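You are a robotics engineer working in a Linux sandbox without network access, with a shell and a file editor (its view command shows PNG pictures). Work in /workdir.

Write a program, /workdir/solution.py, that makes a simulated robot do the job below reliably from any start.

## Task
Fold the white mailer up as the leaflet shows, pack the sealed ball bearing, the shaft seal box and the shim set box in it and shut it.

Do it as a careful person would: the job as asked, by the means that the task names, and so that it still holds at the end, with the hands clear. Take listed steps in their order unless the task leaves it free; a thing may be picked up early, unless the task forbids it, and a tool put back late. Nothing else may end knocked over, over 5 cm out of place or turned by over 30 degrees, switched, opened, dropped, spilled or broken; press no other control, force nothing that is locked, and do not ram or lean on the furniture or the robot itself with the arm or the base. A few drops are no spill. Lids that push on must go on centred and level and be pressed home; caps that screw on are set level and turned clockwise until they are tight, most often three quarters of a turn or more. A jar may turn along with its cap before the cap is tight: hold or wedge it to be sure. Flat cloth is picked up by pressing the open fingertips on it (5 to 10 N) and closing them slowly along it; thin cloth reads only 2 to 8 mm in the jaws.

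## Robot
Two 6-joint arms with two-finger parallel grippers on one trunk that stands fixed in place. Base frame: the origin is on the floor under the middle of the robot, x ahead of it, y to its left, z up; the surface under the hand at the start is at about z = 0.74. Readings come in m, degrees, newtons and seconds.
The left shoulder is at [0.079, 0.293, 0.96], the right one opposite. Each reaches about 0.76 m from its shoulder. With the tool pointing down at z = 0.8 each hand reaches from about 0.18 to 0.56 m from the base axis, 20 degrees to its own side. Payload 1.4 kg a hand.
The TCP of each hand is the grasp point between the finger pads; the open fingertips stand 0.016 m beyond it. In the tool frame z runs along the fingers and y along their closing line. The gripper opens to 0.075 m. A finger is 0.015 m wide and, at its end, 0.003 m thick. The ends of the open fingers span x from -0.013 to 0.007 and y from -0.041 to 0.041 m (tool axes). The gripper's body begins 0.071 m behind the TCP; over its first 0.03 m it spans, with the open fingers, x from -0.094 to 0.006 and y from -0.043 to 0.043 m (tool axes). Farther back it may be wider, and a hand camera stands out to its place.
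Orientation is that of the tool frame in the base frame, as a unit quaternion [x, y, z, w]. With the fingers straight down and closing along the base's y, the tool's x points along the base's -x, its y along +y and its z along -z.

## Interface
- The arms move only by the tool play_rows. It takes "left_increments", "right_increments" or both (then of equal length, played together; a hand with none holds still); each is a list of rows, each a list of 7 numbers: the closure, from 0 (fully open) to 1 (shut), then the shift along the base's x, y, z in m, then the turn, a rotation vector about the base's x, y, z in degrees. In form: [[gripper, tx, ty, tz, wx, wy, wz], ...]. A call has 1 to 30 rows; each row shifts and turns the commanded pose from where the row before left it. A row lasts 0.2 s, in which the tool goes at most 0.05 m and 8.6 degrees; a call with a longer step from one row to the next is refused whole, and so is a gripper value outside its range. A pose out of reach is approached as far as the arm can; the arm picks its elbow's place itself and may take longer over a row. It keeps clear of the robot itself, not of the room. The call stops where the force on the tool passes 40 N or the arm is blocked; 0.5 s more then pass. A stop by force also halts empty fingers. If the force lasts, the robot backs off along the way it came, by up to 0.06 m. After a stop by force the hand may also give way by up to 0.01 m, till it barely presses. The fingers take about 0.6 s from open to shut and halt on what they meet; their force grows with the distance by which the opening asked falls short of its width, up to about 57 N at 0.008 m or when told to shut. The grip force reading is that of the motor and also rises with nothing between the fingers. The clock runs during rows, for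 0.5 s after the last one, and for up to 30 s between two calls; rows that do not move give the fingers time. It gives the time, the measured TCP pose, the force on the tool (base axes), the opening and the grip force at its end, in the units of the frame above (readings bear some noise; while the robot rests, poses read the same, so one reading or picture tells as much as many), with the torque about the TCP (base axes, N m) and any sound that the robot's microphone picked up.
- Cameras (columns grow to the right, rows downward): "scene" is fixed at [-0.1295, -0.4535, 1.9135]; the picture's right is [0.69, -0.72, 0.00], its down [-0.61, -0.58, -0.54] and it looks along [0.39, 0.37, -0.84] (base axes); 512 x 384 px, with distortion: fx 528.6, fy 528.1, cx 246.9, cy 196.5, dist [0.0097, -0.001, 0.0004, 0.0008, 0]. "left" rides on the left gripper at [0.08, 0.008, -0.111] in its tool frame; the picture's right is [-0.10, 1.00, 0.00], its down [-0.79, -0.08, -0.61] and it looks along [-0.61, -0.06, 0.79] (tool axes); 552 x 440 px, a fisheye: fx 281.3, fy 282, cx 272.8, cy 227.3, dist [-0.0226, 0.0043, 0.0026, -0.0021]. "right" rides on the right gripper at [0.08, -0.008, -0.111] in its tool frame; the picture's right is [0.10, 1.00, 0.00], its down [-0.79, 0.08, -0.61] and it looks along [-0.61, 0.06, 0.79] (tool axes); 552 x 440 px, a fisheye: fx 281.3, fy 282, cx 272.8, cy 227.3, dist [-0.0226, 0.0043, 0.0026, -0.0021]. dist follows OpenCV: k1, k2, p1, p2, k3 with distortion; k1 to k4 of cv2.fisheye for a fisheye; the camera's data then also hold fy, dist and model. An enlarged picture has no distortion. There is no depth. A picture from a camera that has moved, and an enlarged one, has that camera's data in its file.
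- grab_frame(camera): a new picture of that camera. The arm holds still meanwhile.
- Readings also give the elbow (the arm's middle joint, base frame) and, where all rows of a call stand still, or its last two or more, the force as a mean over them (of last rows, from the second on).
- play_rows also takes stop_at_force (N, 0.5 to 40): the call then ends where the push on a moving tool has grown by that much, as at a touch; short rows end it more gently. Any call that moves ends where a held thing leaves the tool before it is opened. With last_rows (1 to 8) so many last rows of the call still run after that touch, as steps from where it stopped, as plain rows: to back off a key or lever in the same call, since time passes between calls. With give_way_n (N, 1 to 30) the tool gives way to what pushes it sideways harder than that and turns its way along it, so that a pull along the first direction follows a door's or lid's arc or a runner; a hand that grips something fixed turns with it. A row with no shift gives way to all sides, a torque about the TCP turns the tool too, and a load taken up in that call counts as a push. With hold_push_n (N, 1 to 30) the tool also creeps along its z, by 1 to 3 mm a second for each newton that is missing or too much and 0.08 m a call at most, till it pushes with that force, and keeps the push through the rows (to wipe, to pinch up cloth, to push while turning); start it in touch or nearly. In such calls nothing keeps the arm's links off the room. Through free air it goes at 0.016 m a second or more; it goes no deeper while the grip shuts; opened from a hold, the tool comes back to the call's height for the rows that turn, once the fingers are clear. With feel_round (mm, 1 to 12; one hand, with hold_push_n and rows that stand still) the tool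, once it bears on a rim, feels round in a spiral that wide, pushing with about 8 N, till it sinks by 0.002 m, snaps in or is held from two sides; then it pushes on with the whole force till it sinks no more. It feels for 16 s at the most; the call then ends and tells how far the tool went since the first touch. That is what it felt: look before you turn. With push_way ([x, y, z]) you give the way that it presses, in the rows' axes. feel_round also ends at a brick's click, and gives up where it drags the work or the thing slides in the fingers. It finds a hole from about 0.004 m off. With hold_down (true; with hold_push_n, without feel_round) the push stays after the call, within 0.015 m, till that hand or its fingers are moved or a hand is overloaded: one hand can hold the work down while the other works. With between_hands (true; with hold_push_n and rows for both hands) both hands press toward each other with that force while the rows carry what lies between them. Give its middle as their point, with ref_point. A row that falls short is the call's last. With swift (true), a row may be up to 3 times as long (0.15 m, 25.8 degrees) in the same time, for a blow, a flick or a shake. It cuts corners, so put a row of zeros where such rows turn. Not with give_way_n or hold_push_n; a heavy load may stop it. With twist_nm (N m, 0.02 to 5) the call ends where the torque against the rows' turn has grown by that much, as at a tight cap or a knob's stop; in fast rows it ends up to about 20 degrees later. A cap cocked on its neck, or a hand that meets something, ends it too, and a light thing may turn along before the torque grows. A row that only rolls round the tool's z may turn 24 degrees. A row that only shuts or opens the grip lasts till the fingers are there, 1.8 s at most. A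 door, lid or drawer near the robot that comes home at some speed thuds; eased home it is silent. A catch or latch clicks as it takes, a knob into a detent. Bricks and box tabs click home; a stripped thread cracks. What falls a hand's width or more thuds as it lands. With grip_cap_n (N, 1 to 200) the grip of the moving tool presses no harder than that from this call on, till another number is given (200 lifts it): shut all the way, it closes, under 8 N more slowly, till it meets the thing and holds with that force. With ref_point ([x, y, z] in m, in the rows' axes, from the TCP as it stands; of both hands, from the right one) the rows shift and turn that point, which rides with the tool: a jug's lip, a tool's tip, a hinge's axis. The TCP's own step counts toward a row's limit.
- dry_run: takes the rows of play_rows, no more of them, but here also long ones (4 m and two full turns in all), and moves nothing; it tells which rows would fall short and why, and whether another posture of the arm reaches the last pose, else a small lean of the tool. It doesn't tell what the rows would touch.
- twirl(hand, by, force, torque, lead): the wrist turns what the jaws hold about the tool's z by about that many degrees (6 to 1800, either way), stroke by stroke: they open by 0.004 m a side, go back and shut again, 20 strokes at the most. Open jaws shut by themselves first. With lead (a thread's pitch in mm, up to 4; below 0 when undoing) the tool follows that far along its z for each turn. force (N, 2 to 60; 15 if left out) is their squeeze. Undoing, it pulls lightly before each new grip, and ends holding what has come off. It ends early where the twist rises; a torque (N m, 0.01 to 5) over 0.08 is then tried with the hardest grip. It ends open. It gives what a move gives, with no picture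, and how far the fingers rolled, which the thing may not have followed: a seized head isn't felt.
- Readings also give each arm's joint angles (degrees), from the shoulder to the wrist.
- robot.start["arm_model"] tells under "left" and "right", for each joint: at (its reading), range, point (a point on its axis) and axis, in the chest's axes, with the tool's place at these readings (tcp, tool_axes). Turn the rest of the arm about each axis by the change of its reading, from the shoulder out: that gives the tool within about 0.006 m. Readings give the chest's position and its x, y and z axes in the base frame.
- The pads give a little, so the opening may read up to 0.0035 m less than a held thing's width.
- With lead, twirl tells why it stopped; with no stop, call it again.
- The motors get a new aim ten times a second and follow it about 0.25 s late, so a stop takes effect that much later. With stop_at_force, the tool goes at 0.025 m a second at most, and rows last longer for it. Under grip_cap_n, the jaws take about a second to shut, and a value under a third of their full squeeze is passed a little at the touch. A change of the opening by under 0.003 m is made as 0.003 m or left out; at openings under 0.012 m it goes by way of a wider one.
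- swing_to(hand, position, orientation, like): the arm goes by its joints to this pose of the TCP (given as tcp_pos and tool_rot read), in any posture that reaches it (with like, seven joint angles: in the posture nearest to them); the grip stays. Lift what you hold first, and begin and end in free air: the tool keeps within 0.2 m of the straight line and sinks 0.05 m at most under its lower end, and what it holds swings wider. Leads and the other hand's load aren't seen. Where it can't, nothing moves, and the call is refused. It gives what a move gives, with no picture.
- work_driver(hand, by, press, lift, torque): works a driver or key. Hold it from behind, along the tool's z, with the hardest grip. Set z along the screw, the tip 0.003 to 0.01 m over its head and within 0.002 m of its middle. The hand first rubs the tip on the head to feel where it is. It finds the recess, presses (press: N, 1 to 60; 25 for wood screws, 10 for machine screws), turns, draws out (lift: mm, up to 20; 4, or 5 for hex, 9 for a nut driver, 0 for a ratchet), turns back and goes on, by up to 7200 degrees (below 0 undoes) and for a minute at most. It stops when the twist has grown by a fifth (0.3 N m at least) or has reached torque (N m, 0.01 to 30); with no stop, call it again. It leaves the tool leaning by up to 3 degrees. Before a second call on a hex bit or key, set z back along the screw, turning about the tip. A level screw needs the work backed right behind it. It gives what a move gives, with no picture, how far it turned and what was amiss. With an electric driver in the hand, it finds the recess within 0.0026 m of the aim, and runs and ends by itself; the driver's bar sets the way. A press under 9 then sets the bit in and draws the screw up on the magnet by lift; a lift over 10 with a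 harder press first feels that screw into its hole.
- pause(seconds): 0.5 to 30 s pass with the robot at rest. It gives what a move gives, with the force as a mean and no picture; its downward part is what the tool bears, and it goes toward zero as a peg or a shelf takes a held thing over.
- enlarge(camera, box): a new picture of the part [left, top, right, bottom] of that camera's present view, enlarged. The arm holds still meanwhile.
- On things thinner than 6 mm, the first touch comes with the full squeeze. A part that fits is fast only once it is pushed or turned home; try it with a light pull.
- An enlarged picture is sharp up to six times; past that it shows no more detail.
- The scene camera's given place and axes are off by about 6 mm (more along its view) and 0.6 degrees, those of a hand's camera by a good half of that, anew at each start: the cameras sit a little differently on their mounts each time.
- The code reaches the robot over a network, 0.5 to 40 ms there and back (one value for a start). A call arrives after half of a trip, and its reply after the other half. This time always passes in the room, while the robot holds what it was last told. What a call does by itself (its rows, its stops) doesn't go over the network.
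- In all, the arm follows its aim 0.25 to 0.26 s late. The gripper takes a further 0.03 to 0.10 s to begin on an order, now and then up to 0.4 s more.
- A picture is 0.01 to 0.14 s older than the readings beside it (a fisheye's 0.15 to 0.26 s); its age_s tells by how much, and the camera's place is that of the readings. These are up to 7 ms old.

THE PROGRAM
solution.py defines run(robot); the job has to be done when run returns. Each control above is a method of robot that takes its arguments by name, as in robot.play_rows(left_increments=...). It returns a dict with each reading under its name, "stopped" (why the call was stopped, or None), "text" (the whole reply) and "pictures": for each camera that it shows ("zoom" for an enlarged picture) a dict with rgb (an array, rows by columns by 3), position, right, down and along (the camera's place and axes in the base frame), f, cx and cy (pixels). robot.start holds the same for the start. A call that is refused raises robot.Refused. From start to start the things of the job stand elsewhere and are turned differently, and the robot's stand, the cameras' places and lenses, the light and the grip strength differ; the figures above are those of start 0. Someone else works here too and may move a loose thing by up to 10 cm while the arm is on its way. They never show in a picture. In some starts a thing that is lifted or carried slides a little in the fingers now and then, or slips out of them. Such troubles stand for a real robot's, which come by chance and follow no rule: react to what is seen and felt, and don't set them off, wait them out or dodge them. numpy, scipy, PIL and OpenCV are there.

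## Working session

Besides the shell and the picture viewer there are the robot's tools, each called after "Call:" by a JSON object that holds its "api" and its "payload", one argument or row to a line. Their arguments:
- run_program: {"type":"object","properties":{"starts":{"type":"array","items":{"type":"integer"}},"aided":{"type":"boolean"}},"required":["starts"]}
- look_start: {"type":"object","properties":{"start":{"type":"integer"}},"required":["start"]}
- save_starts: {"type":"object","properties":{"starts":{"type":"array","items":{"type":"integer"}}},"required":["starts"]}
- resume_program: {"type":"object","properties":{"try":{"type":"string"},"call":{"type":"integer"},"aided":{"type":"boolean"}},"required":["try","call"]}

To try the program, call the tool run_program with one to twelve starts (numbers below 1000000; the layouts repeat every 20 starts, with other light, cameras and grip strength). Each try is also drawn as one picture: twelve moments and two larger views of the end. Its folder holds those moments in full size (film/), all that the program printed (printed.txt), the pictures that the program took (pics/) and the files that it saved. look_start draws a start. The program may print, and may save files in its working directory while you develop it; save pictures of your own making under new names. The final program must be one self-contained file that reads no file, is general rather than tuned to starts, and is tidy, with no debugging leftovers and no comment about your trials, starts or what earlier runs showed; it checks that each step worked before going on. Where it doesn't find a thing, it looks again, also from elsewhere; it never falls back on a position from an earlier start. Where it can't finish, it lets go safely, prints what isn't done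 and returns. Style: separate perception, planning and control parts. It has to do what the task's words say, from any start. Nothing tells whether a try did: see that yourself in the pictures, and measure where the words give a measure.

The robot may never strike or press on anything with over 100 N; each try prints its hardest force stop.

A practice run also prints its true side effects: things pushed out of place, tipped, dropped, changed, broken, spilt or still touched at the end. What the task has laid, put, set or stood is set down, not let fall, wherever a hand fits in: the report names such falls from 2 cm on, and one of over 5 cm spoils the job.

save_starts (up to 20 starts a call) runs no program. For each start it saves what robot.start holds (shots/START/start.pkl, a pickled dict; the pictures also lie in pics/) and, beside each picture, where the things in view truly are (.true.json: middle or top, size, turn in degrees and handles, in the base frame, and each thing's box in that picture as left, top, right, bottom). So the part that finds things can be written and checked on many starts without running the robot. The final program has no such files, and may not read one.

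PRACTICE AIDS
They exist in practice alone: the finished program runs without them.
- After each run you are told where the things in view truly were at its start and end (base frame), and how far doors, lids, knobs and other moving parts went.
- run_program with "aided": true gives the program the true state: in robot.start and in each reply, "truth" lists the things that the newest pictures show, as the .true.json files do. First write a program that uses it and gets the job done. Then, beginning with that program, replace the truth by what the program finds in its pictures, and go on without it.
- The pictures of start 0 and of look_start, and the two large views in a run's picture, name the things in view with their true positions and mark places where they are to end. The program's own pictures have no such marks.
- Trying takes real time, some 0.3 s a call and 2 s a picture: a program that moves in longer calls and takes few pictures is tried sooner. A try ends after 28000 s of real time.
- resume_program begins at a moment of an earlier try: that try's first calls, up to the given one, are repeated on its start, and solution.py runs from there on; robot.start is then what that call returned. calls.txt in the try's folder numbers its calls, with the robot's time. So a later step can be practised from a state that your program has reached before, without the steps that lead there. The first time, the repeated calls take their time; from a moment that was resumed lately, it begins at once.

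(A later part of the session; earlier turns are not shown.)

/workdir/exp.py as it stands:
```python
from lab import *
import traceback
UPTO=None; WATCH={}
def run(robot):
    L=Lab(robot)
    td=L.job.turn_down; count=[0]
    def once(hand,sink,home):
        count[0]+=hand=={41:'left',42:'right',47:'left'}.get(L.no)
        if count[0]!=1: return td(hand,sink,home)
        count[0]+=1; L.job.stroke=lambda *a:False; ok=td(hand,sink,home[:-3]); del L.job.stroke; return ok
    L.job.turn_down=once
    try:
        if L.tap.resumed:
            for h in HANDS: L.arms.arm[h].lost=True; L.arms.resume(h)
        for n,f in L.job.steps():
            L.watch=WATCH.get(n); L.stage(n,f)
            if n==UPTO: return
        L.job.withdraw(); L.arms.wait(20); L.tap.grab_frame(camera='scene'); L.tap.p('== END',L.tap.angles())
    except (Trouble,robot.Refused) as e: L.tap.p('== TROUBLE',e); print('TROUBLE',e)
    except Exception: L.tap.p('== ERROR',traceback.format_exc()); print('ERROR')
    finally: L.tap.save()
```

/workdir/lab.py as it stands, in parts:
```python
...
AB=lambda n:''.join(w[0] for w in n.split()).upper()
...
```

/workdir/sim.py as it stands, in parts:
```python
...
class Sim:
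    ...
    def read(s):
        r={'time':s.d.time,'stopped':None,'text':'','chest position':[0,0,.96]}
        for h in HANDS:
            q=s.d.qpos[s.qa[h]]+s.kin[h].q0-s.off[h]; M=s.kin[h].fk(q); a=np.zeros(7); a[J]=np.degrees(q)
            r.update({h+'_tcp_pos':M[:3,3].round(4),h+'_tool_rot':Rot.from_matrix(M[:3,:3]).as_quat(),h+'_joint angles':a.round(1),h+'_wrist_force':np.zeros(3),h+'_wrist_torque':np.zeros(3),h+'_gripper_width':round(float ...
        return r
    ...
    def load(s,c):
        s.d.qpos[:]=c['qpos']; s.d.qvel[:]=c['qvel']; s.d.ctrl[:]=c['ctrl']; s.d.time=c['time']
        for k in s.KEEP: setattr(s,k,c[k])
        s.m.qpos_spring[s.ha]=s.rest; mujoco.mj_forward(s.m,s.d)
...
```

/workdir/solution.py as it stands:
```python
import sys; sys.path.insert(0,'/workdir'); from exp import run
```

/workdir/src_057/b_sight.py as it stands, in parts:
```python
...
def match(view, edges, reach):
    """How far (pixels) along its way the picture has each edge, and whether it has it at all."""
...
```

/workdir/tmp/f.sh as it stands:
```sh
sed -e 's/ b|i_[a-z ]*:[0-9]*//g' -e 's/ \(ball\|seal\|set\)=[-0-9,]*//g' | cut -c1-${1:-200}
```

```bash
cd /workdir
cp -r src src_060; cat > tmp/st.py <<'E'
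import re,glob,sys
for d in sorted(sum((glob.glob(f'/workdir/runs/{r}_start*') for r in sys.argv[1:]),[])):
    try: L=open(d+'/log.txt').read().split('\n')
    except Exception: continue
    st={}; out=[]; lines=[]; rolls=0; mx=0
    for l in L:
        for k,v in re.findall(r'\b([LR](?:IW|WT|OW)|BW|FW)=(-?\d+)(?![/\d])',l): st[k]=int(v)
        m=re.match(r'\[\d+\] (\w+):(\d+).*? ([lr])\((-?\d+),(-?\d+),(-?\d+)\) e\(.*?\) w([\d.]+)(?: g(\d+))?',l)
        if l.startswith('-- fold the') and 'wall' in l and ('left' in l or 'right' in l): out.append(d.split('start')[1]+l[12]+':'); S=l[12].upper(); rolls=0; n=0; mx=0; prev=None
        if not out or rolls>0: continue
        mx=max(mx,st.get(S+'WT',0))
        if 'click' in l and 'NOTE' in l: out[-1]+=' *'
        if m and m[1]=='drop_card' or l.startswith('=='): rolls+=1; out[-1]+=f' (max {mx})'
        if m and m[1]=='stroke':
            if m[2]==prev: continue
            prev=m[2]; n+=1
            if n%3==1: out[-1]+=f" | {st[S+'WT']},{st[S+'IW']}"
            if n%3==2: out[-1]+=f" w{m[7]} g{m[8]} z{m[6]}"
            if n%3==0: out[-1]+=f">{m[6]} {st[S+'WT']},{st[S+'IW']}"
    print('\n'.join(out))
E
python3 tmp/st.py 060
```

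```text
24l: | 64,101 w9.4 g4 z35>16 68,112 | 61,104 w9.2 g7 z41>23 67,113 | 61,104 w10.0 g2 z38>22 67,113 | 62,104 w9.2 g13 z35>19 74,106 | 74,106 w10.0 g9 z45>22 74,106 (max 78)

34l: | 70,110 w13.0 g1 z40>19 70,111 | 70,92 w8.4 g60 z41>36 70,111 | 70,88 w8.7 g52 z43>37 70,111 | 70,88 w11.2 g35 z44>37 70,104 | 68,86 w11.2 g23 z48>41 71,103 (max 96)
37l: | 75,104 w9.8 g5 z38 *>14 81,99 (max 95)
37r: | 70,108 w9.6 g7 z38 *>8 81,100 (max 99)
41l: (max 98)
41r: | 70,108 w9.7 g8 z37 *>6 81,99 (max 99)
42l: | 68,96 w9.3 g4 z36>14 68,111 | 68,96 w9.3 g20 z40>33 70,111 | 68,94 w9.7 g9 z40>28 68,111 | 70,99 w9.8 g16 z37>22 70,111 | 67,96 w8.6 g54 z43>37 70,110 (max 89)
43l: | 74,105 w13.0 g0 z39 *>11 81,99 (max 98)
43r: | 69,110 w10.0 g1 z40 *>22 81,99 (max 99)
45l: | 78,101 w9.3 g5 z38 *>11 82,98 (max 99)
45r: | 78,100 w9.5 g4 z37 *>12 82,98 (max 99)
47l: (max 97)
47r: | 70,98 w9.7 g3 z35>11 79,103 | 79,100 w8.9 g32 z42>35 79,100 | 79,100 w10.0 g1 z41 *>17 82,98 (max 95)
53l: | 70,110 w12.9 g0 z37>15 72,110 | 75,104 w8.7 g54 z42>35 75,104 | 75,104 w9.9 g4 z42 *>18 81,99 (max 98)
53r: | 77,102 w9.3 g5 z38 *>12 82,98 (max 100)
56l: | 62,102 w9.5 g4 z37>15 66,114 | 59,104 w8.4 g52 z41>34 64,116 | 59,102 w10.6 g4 z42>16 64,115 | 60,106 w9.9 g11 z36>14 65,115 | 58,107 w10.6 g12 z43>20 62,117 (max 73)
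58l: * (max 97)
58r: | 70,108 w9.7 g6 z39>20 70,110 | 80,100 w9.5 g5 z44 *>15 82,100 (max 98)
```

```bash
cd /workdir && cat > tmp/roll.py <<'E'
import re,glob,sys
def rolls(d):
    L=open(d+'/log.txt').read().split('\n'); st={}; S=None; out=[]
    for l in L:
        for k,v in re.findall(r'\b([LR](?:IW|WT|OW|BE|FE)|BW|FW)=(-?\d+)(?![/\d])',l): st[k]=int(v)
        if l.startswith('-- fold the') and 'wall' in l and ('left' in l or 'right' in l): S=l[12].upper(); out.append([d.split('start')[1]+l[12]]); live=True; prev=None
        if S is None or not live: continue
        m=re.match(r'\[(\d+)\] (\w+):(\d+)( x[\d.]+[-+]\d+)? ([lr])\((-?\d+),(-?\d+),(-?\d+)\) e\((.*?)\) w([\d.]+)',l)
        if m and m[2] in('stroke','drop_card') or l.startswith('=='): live=False; continue
        if m and m[2] in('roll_side','turn_down') and m[1]!=prev and st.get(S+'OW',0)>60:
            prev=m[1]; e=m[9].replace('-0','0').split(',')
            out[-1].append(f"{st[S+'OW']},{st.get(S+'WT',0)},{st.get(S+'IW',0)}"+(f"({abs(int(m[7]))},{m[8]} e{e[2]})" if m[5].upper()==S else f"[BW{st['BW']} FW{st['FW']}]"))
    return out
for a in sys.argv[1:]:
    r,s=a.split(':')
    for o in rolls(f'/workdir/runs/{r}_start{s[:-1]}'):
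        if o[0][-1]==s[-1]: print(' '.join(o))
E
python3 tmp/roll.py 060:24l 060:56l 060:42l 060:34l 060:37l 060:43l 060:45l 060:53l 060:58l 060:37r 060:45r 057:24l 057:28l
```

```text
24l 61,38,6(132,90 e-1) 80,41,8(100,85 e1) 86,51,12(83,70 e1) 86,53,28(76,56 e1) 86,55,35[BW70 FW85] 86,70,39(74,40 e-3) 86,78,46(74,34 e-2) 86,74,67(77,26 e0) 88,74,79(81,18 e-1) 90,69,111(93,11 e-2)
56l 64,34,6(132,91 e0) 82,39,8(99,84 e0) 90,46,11(83,68 e-2) 90,60,18(77,53 e-4) 90,64,18[BW74 FW86] 90,71,33(72,41 e-2) 90,71,51(72,34 e-2) 90,71,69(75,24 e-2) 90,73,82(79,17 e-2) 90,69,111(93,6 e-6)
42l 62,38,5(132,90 e-1) 81,40,8(99,85 e1) 88,48,11(82,70 e1) 88,59,18(76,57 e2) 88,64,18[BW74 FW85] 86,85,22(74,40 e-3) 86,85,38(74,36 e0) 86,83,57(76,27 e2) 89,89,63(79,18 e0) 89,70,110(92,14 e2)
34l 63,32,6(133,90 e-1) 84,34,8(98,83 e-1) 90,42,12(85,69 e-1) 90,50,26(79,54 e-1) 90,52,28[BW69 FW86] 90,75,28(73,40 e-4) 90,90,28(72,34 e-2) 90,93,43(75,25 e-1) 90,96,55(78,18 e-1) 90,70,110(93,12 e0)
37l 62,37,8(131,90 e-2) 81,37,8(102,85 e0) 89,46,12(83,69 e0) 89,49,28(76,56 e1) 89,51,30[BW68 FW85] 89,75,32(74,39 e-4) 89,88,32(72,35 e-1) 89,93,45(74,27 e1) 89,95,56(76,19 e0) 89,71,109(90,13 e0)
43l 62,38,6(131,90 e-1) 82,38,6(100,86 e1) 87,50,12(82,71 e1) 89,55,21(74,58 e2) 89,58,21[BW71 FW85] 89,82,21(73,40 e-3) 89,91,26(71,35 e0) 89,98,40(75,26 e1) 89,98,54(77,18 e0) 89,70,110(90,15 e3)
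45l 62,38,6(130,89 e-2) 82,38,6(101,85 e0) 88,48,11(82,70 e0) 90,51,22(75,59 e2) 90,54,24[BW69 FW86] 90,83,24(73,39 e-4) 90,95,22(71,34 e-2) 90,99,37(73,28 e2) 90,99,52(76,19 e1) 90,76,104(89,15 e2)
53l 62,36,7(132,90 e-1) 81,36,7(100,85 e1) 90,44,11(83,70 e0) 90,50,25(76,56 e0) 90,54,30[BW69 FW87] 90,73,30(74,40 e-3) 90,89,30(73,35 e-1) 90,98,39(76,26 e0) 90,98,52(78,19 e0) 90,70,110(91,14 e2)
58l 62,35,7(131,91 e0) 80,39,7(100,86 e1) 89,44,11(83,73 e2) 89,55,19(74,58 e2) 87,59,23[BW71 FW84] 87,82,23(74,41 e-2) 90,88,31(71,35 e0) 88,95,44(73,25 e0) 88,97,55(77,17 e-1) 90,80,100(88,15 e2) 90,80,100[BW71 FW88] 90,80,100(89,87 e2)
37r 64,30,7(133,91 e0) 84,30,7(100,86 e2) 90,42,12(87,69 e-1) 90,67,12(78,52 e-2) 90,91,12(75,40 e-4) 90,99,18(73,35 e0) 90,99,38(73,26 e1) 90,99,52(77,17 e-1) 90,72,108(90,14 e1)
45r 66,28,6(131,91 e-1) 86,28,6(100,86 e1) 90,43,12(85,69 e-1) 90,66,12(77,53 e-2) 90,93,12(75,40 e-4) 88,99,19(72,35 e0) 88,99,39(72,27 e2) 88,99,53(77,17 e-1) 90,78,102(87,14 e2)
24l 78,42,8(100,86 e2) 85,52,12(83,70 e0) 85,56,25(77,56 e1) 85,60,29[BW72 FW85] 85,79,31(75,39 e-4) 90,87,31(73,35 e-1) 88,95,43(76,26 e1) 88,97,54(80,19 e0) 90,70,110(93,15 e2)
28l 63,35,6(132,92 e0) 83,35,8(100,85 e1) 90,44,12(84,69 e-1) 90,57,19(78,55 e0) 90,60,21[BW73 FW86] 90,76,27(73,42 e-1) 90,76,45(72,36 e1) 88,76,64(76,24 e-1) 88,78,74(79,18 e0) 90,69,111(90,15 e3)
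```

```bash
cd /workdir && for s in 24 56 42 34 37 43 45 53 58; do echo -n "$s: "; awk '/^-- fold the left wall/{on=1} on&&/LOOK/{l=$0} on&&/travel r/{t=$0} on&&/turn_down:[0-9]+ r/{print t; print; exit}' runs/060_start$s/log.txt | sed -E 's/L(IW|WT|OW|FE|BE)=[-0-9]+ ?//g; s/^\[[0-9]+\] [a-z_:0-9]* //' | tr '\n' '|'; echo; done; cat > tmp/lk.py <<'E'
import pickle,sys
sys.path.insert(0,'/workdir')
from lab import *
for s in sys.argv[1:]:
    f=sorted(glob.glob(f'ck/{s}_*'),key=os.path.getmtime)
    for p in f[::-1]:
        c=pickle.load(open(p,'rb'))
        if c['done'][-1]=='fold the left ears': print(s,c['n'],{AB(k):(round(c['eyes']['angles'][k]),round(c['truth'][k]['now'])) for k in ('back wall','front wall','right back ear','left back ear')}); break
E
python3 tmp/lk.py 24 56 42 34 37 43 45 53 58
```

```text
24: r(42,-99,90) e(3,3,0) w27 |r(26,-97,43) e(-2,1,-1) w2.0 box=373,2,0,y-1,t0|
56: r(30,-100,88) e(-2,1,-1) w26 box=362,-2,0,y0,t0|r(23,-99,42) e(-6,-1,-1) w1.9 RBE=81 box=361,-2,1,y-2,t0|
42: r(34,-100,89) e(-0,0,0) w27 |r(22,-100,43) e(-6,-2,-0) w2.0 RBE=81 box=375,-3,0,y-2,t0|
34: r(40,-100,91) e(2,1,1) w27 |r(26,-99,44) e(-3,0,-0) w1.9 RBE=81 box=375,-4,0,y-2,t0|
37: r(41,-102,92) e(2,0,2) w27 |r(20,-101,42) e(-8,-2,-2) w1.9 RBE=80 box=369,-3,1,y-4,t0|
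43: r(35,-99,90) e(-0,2,1) w27 |r(25,-100,45) e(-3,-1,1) w1.9 RBE=81 box=379,4,0,y-3,t0|
45: r(39,-100,91) e(2,1,1) w27 |r(22,-100,43) e(-6,-1,-1) w2.0 RBE=81 box=380,-5,1,y-4,t0|
53: r(36,-103,90) e(1,-2,1) w26 |r(25,-99,43) e(-4,-1,-1) w2.1 RBE=82 box=373,-4,0,y-3,t0|
58: r(34,-103,90) e(-0,-1,1) w27 |r(25,-98,48) e(-3,1,4) w2.0 RBE=81 box=377,-5,0,y-2,t0|
24 234 {'BW': (68, 70), 'FW': (87, 86), 'RBE': (83, 83), 'LBE': (83, 82)}
56 227 {'BW': (71, 74), 'FW': (87, 86), 'RBE': (84, 83), 'LBE': (84, 83)}
42 224 {'BW': (70, 74), 'FW': (86, 86), 'RBE': (84, 84), 'LBE': (85, 84)}
34 202 {'BW': (67, 69), 'FW': (87, 86), 'RBE': (83, 83), 'LBE': (84, 84)}
37 232 {'BW': (67, 68), 'FW': (86, 86), 'RBE': (83, 83), 'LBE': (84, 83)}
43 233 {'BW': (70, 71), 'FW': (86, 85), 'RBE': (83, 83), 'LBE': (84, 83)}
45 211 {'BW': (67, 69), 'FW': (88, 87), 'RBE': (83, 83), 'LBE': (84, 84)}
53 227 {'BW': (69, 69), 'FW': (88, 87), 'RBE': (83, 84), 'LBE': (83, 83)}
58 218 {'BW': (71, 71), 'FW': (85, 84), 'RBE': (83, 83), 'LBE': (84, 83)}
```

```bash
cd /workdir
for s in 41 45; do echo "# $s"; awk '/^== fold the left wing/{on=1} on' runs/060_start$s/log.txt | grep -E "^==|LOOK|NOTE|shut:" | sh tmp/f.sh 150 | sed -E 's/ (LBE|LFE|LIW|LOW|RBE|RFE|RIW|ROW|FW)=[-0-9]+//g' | tail -9; done; cat runs/060_start41/printed.txt | tail -3
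```

```text
# 41
[516] shut:427 r(-35,45,76) e(-5,-0,-4) w34 
[517] shut:427 r(-32,49,89) e(5,3,5) w44 
[518] shut:427 r(-54,45,82) e(-1,-0,-1) w75 
[519] shut:427 r(-58,43,76) e(-4,-2,-2) w75 
[520] shut:427 r(-61,42,70) e(-6,-3,-1) w75 
[521] shut:428 r(-95,-1,29) e(-40,-46,-41) w75
  LOOK[526] True m293 q0.44 at 356,-4,y-3 off -3,3,y1.0 L=87/-6 T=74/72 LWT=90/95/85 RWT=90/94/86 RLW=89/74 1.3s
== fold the lid shut: call 527 t=1018 BW=89 LLW=86 LWT=95 L=-6 RLW=74 RWT=94 T=72 box=35
== END BW=89 LLW=86 LWT=95 L=-6 RLW=74 RWT=94 T=72 box=359,-7,0,y-4,t0
# 45
[469] shut:427 r(-30,44,79) e(-1,-1,-2) w34 
[470] shut:427 r(-31,50,88) e(6,4,4) w43 
[471] shut:427 r(-54,44,81) e(-1,-1,-2) w74 
[472] shut:427 r(-58,44,74) e(-3,-1,-4) w74 
[473] shut:427 r(-60,44,69) e(-4,-1,-1) w74 
[474] shut:428 r(-97,-2,29) e(-42,-47,-41) w75 box=364,-9,1,y-4,t0
  LOOK[479] True m274 q0.41 at 357,-5,y-3 off -7,4,y0.6 L=86/-6 T=74/73 LWT=90/94/85 RWT=90/95/84 RLW=89/72 1.4s
== fold the lid shut: call 480 t=936 BW=89 LLW=86 LWT=94 L=-6 RLW=72 RWT=95 T=73 box=364
== END BW=89 LLW=86 LWT=94 L=-6 RLW=72 RWT=95 T=73 box=364,-9,1,y-4,t0
```

```bash
cd /workdir && awk '/^-- fold the back wall/{on=1} on' runs/060_start29/log.txt | sh tmp/f.sh 130 | head -24; grep -hE "ASKEW|INBOX" runs/060_start{37,41,43,45,47,53,58}/log.txt | sed -E 's/\[[0-9]+\] / /; s/ box=[^ ]*//; s/ [A-Z]+=[-0-9]+//g; s/ +/ /g' | awk '/ASKEW/{a=$0} /INBOX/{print a,$3,$4,$5,$6,$7,$8,$9,$10}' | cut -c7-70 | sort | head -30
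```

```text
-- fold the back wall
[88] travel l(187,56,19) e(-0,1,0) w0 r(192,-119,14) e(-2,-1,-0) w57 box=328,1,1,y0,t0
[92] hold l(187,51,9) e(-0,-4,3) w0 
[93] pry:252 r(192,-110,6) e(-2,3,-2) w57 
[94] pry:253 x1.0+0 r(197,-73,36) e(3,39,17) w57 
[95] pry:253 x0.5-2 r(196,-85,34) e(2,24,6) w57 
[96] pry:253 x0.5-3 r(192,-85,38) e(-2,19,0) w57 
[97] pry:253 x0.5-3 r(191,-84,40) e(-3,18,-1) w57 
[98] pry:254 r(193,-118,28) e(-1,5,-0) w57 
[99] raise_wing:263 r(195,-108,16) e(1,1,4) w57 
[100] raise_wing:264 x1.0+0 r(200,-74,48) e(6,26,17) w57 
[101] raise_wing:264 x0.5-2 r(200,-72,58) e(6,14,14) w57 
[102] raise_wing:264 x0.5-3 r(195,-58,54) e(1,10,4) w57 
[103] raise_wing:264 x0.5-4 r(194,-45,51) e(-0,9,3) w57 
[104] raise_wing:265 r(194,-125,42) e(-0,-2,-0) w57 
  LOOK[108] True m658 q0.81 at 327,-1,y-0 off -2,-2,y-0.1 RLW=0/0 1.3s
[109] travel l(186,56,20) e(-0,1,1) w0 r(192,-121,14) e(-1,-3,-1) w56 box=329,1,1,y0,t0
[113] hold l(186,52,9) e(-1,-4,2) w0 
[114] pry:252 r(193,-110,6) e(-1,3,-2) w56 
[115] pry:253 x1.0+0 r(193,-73,35) e(-1,39,16) w56 
[116] pry:253 x0.5-2 r(193,-84,32) e(-1,25,4) w56 
[117] pry:253 x0.5-3 r(191,-83,36) e(-3,21,-2) w56 
[118] pry:253 x0.5-3 r(190,-83,38) e(-4,19,-2) w56 
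[119] pry:254 r(190,-120,24) e(-4,4,-4) w56 
 blue 0.92 [ 0. -4. 0.] True 0.55 [-3. 48. 3.]   
 blue 0.92 [0. 0. 0.] True 0.97 [-2. 48. 3.]   
 blue 0.93 [ 1. -2. 0.] True 0.82 [-0. 47. 3.]   
 blue 0.96 [1. 0. 0.] True 0.97 [ 1. 48. 3.]  
 blue 0.97 [-0. 2. 0.] True 0.65 [ 1. 40. 3.]  
 blue 0.97 [-1. 0. 0.] True 0.76 [-1. 43. 3.]   
 blue 0.98 [-0. 0. 0.] True 0.60 [-2. 45. 3.]   
 purple 0.52 [0. 0. 0.] True 0.57 [ 1. -1. 3.]  
 purple 0.76 [-1. -3. 0.] True 0.78 [ 0. -1. 3.]  
 purple 0.77 [-0. 3. 0.] True 0.80 [-1. -5. 3.]   
 purple 0.78 [-1. 2. 0.] True 0.76 [ 1. -2. 3.]  
 purple 0.78 [-1. 3. 0.] True 0.80 [-2. -2. 3.]   
 purple 0.79 [-1. -0. 0.] True 0.74 [3. 4. 3.]   
 purple 0.79 [-1. 6. 0.] True 0.78 [-0. -3. 3.]   
 yellow 0.85 [-2. 0. 0.] True 0.93 [ 4. -38. 3.]  
 yellow 0.85 [-3. -1. 0.] True 0.93 [ 6. -41. 3.]  
 yellow 0.86 [-3. 0. 0.] True 0.92 [ 2. -41. 3.]  
 yellow 0.87 [-0. 0. 0.] True 0.91 [ 6. -40. 3.]  
 yellow 0.87 [-1. 0. 0.] True 0.93 [ 2. -40. 3.]  
 yellow 0.91 [3. 0. 0.] True 0.93 [ 4. -44. 3.]  
 yellow 0.92 [1. 1. 0.] True 0.90 [ 2. -41. 3.]  
```

```bash
cd /workdir && wc -l src/*.py
```

```text
  265 src/a_geometry.py
  374 src/b_sight.py
  454 src/c_plan.py
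  242 src/d_arms.py
   99 src/e_eyes.py
  474 src/f_job.py
 1908 total
```

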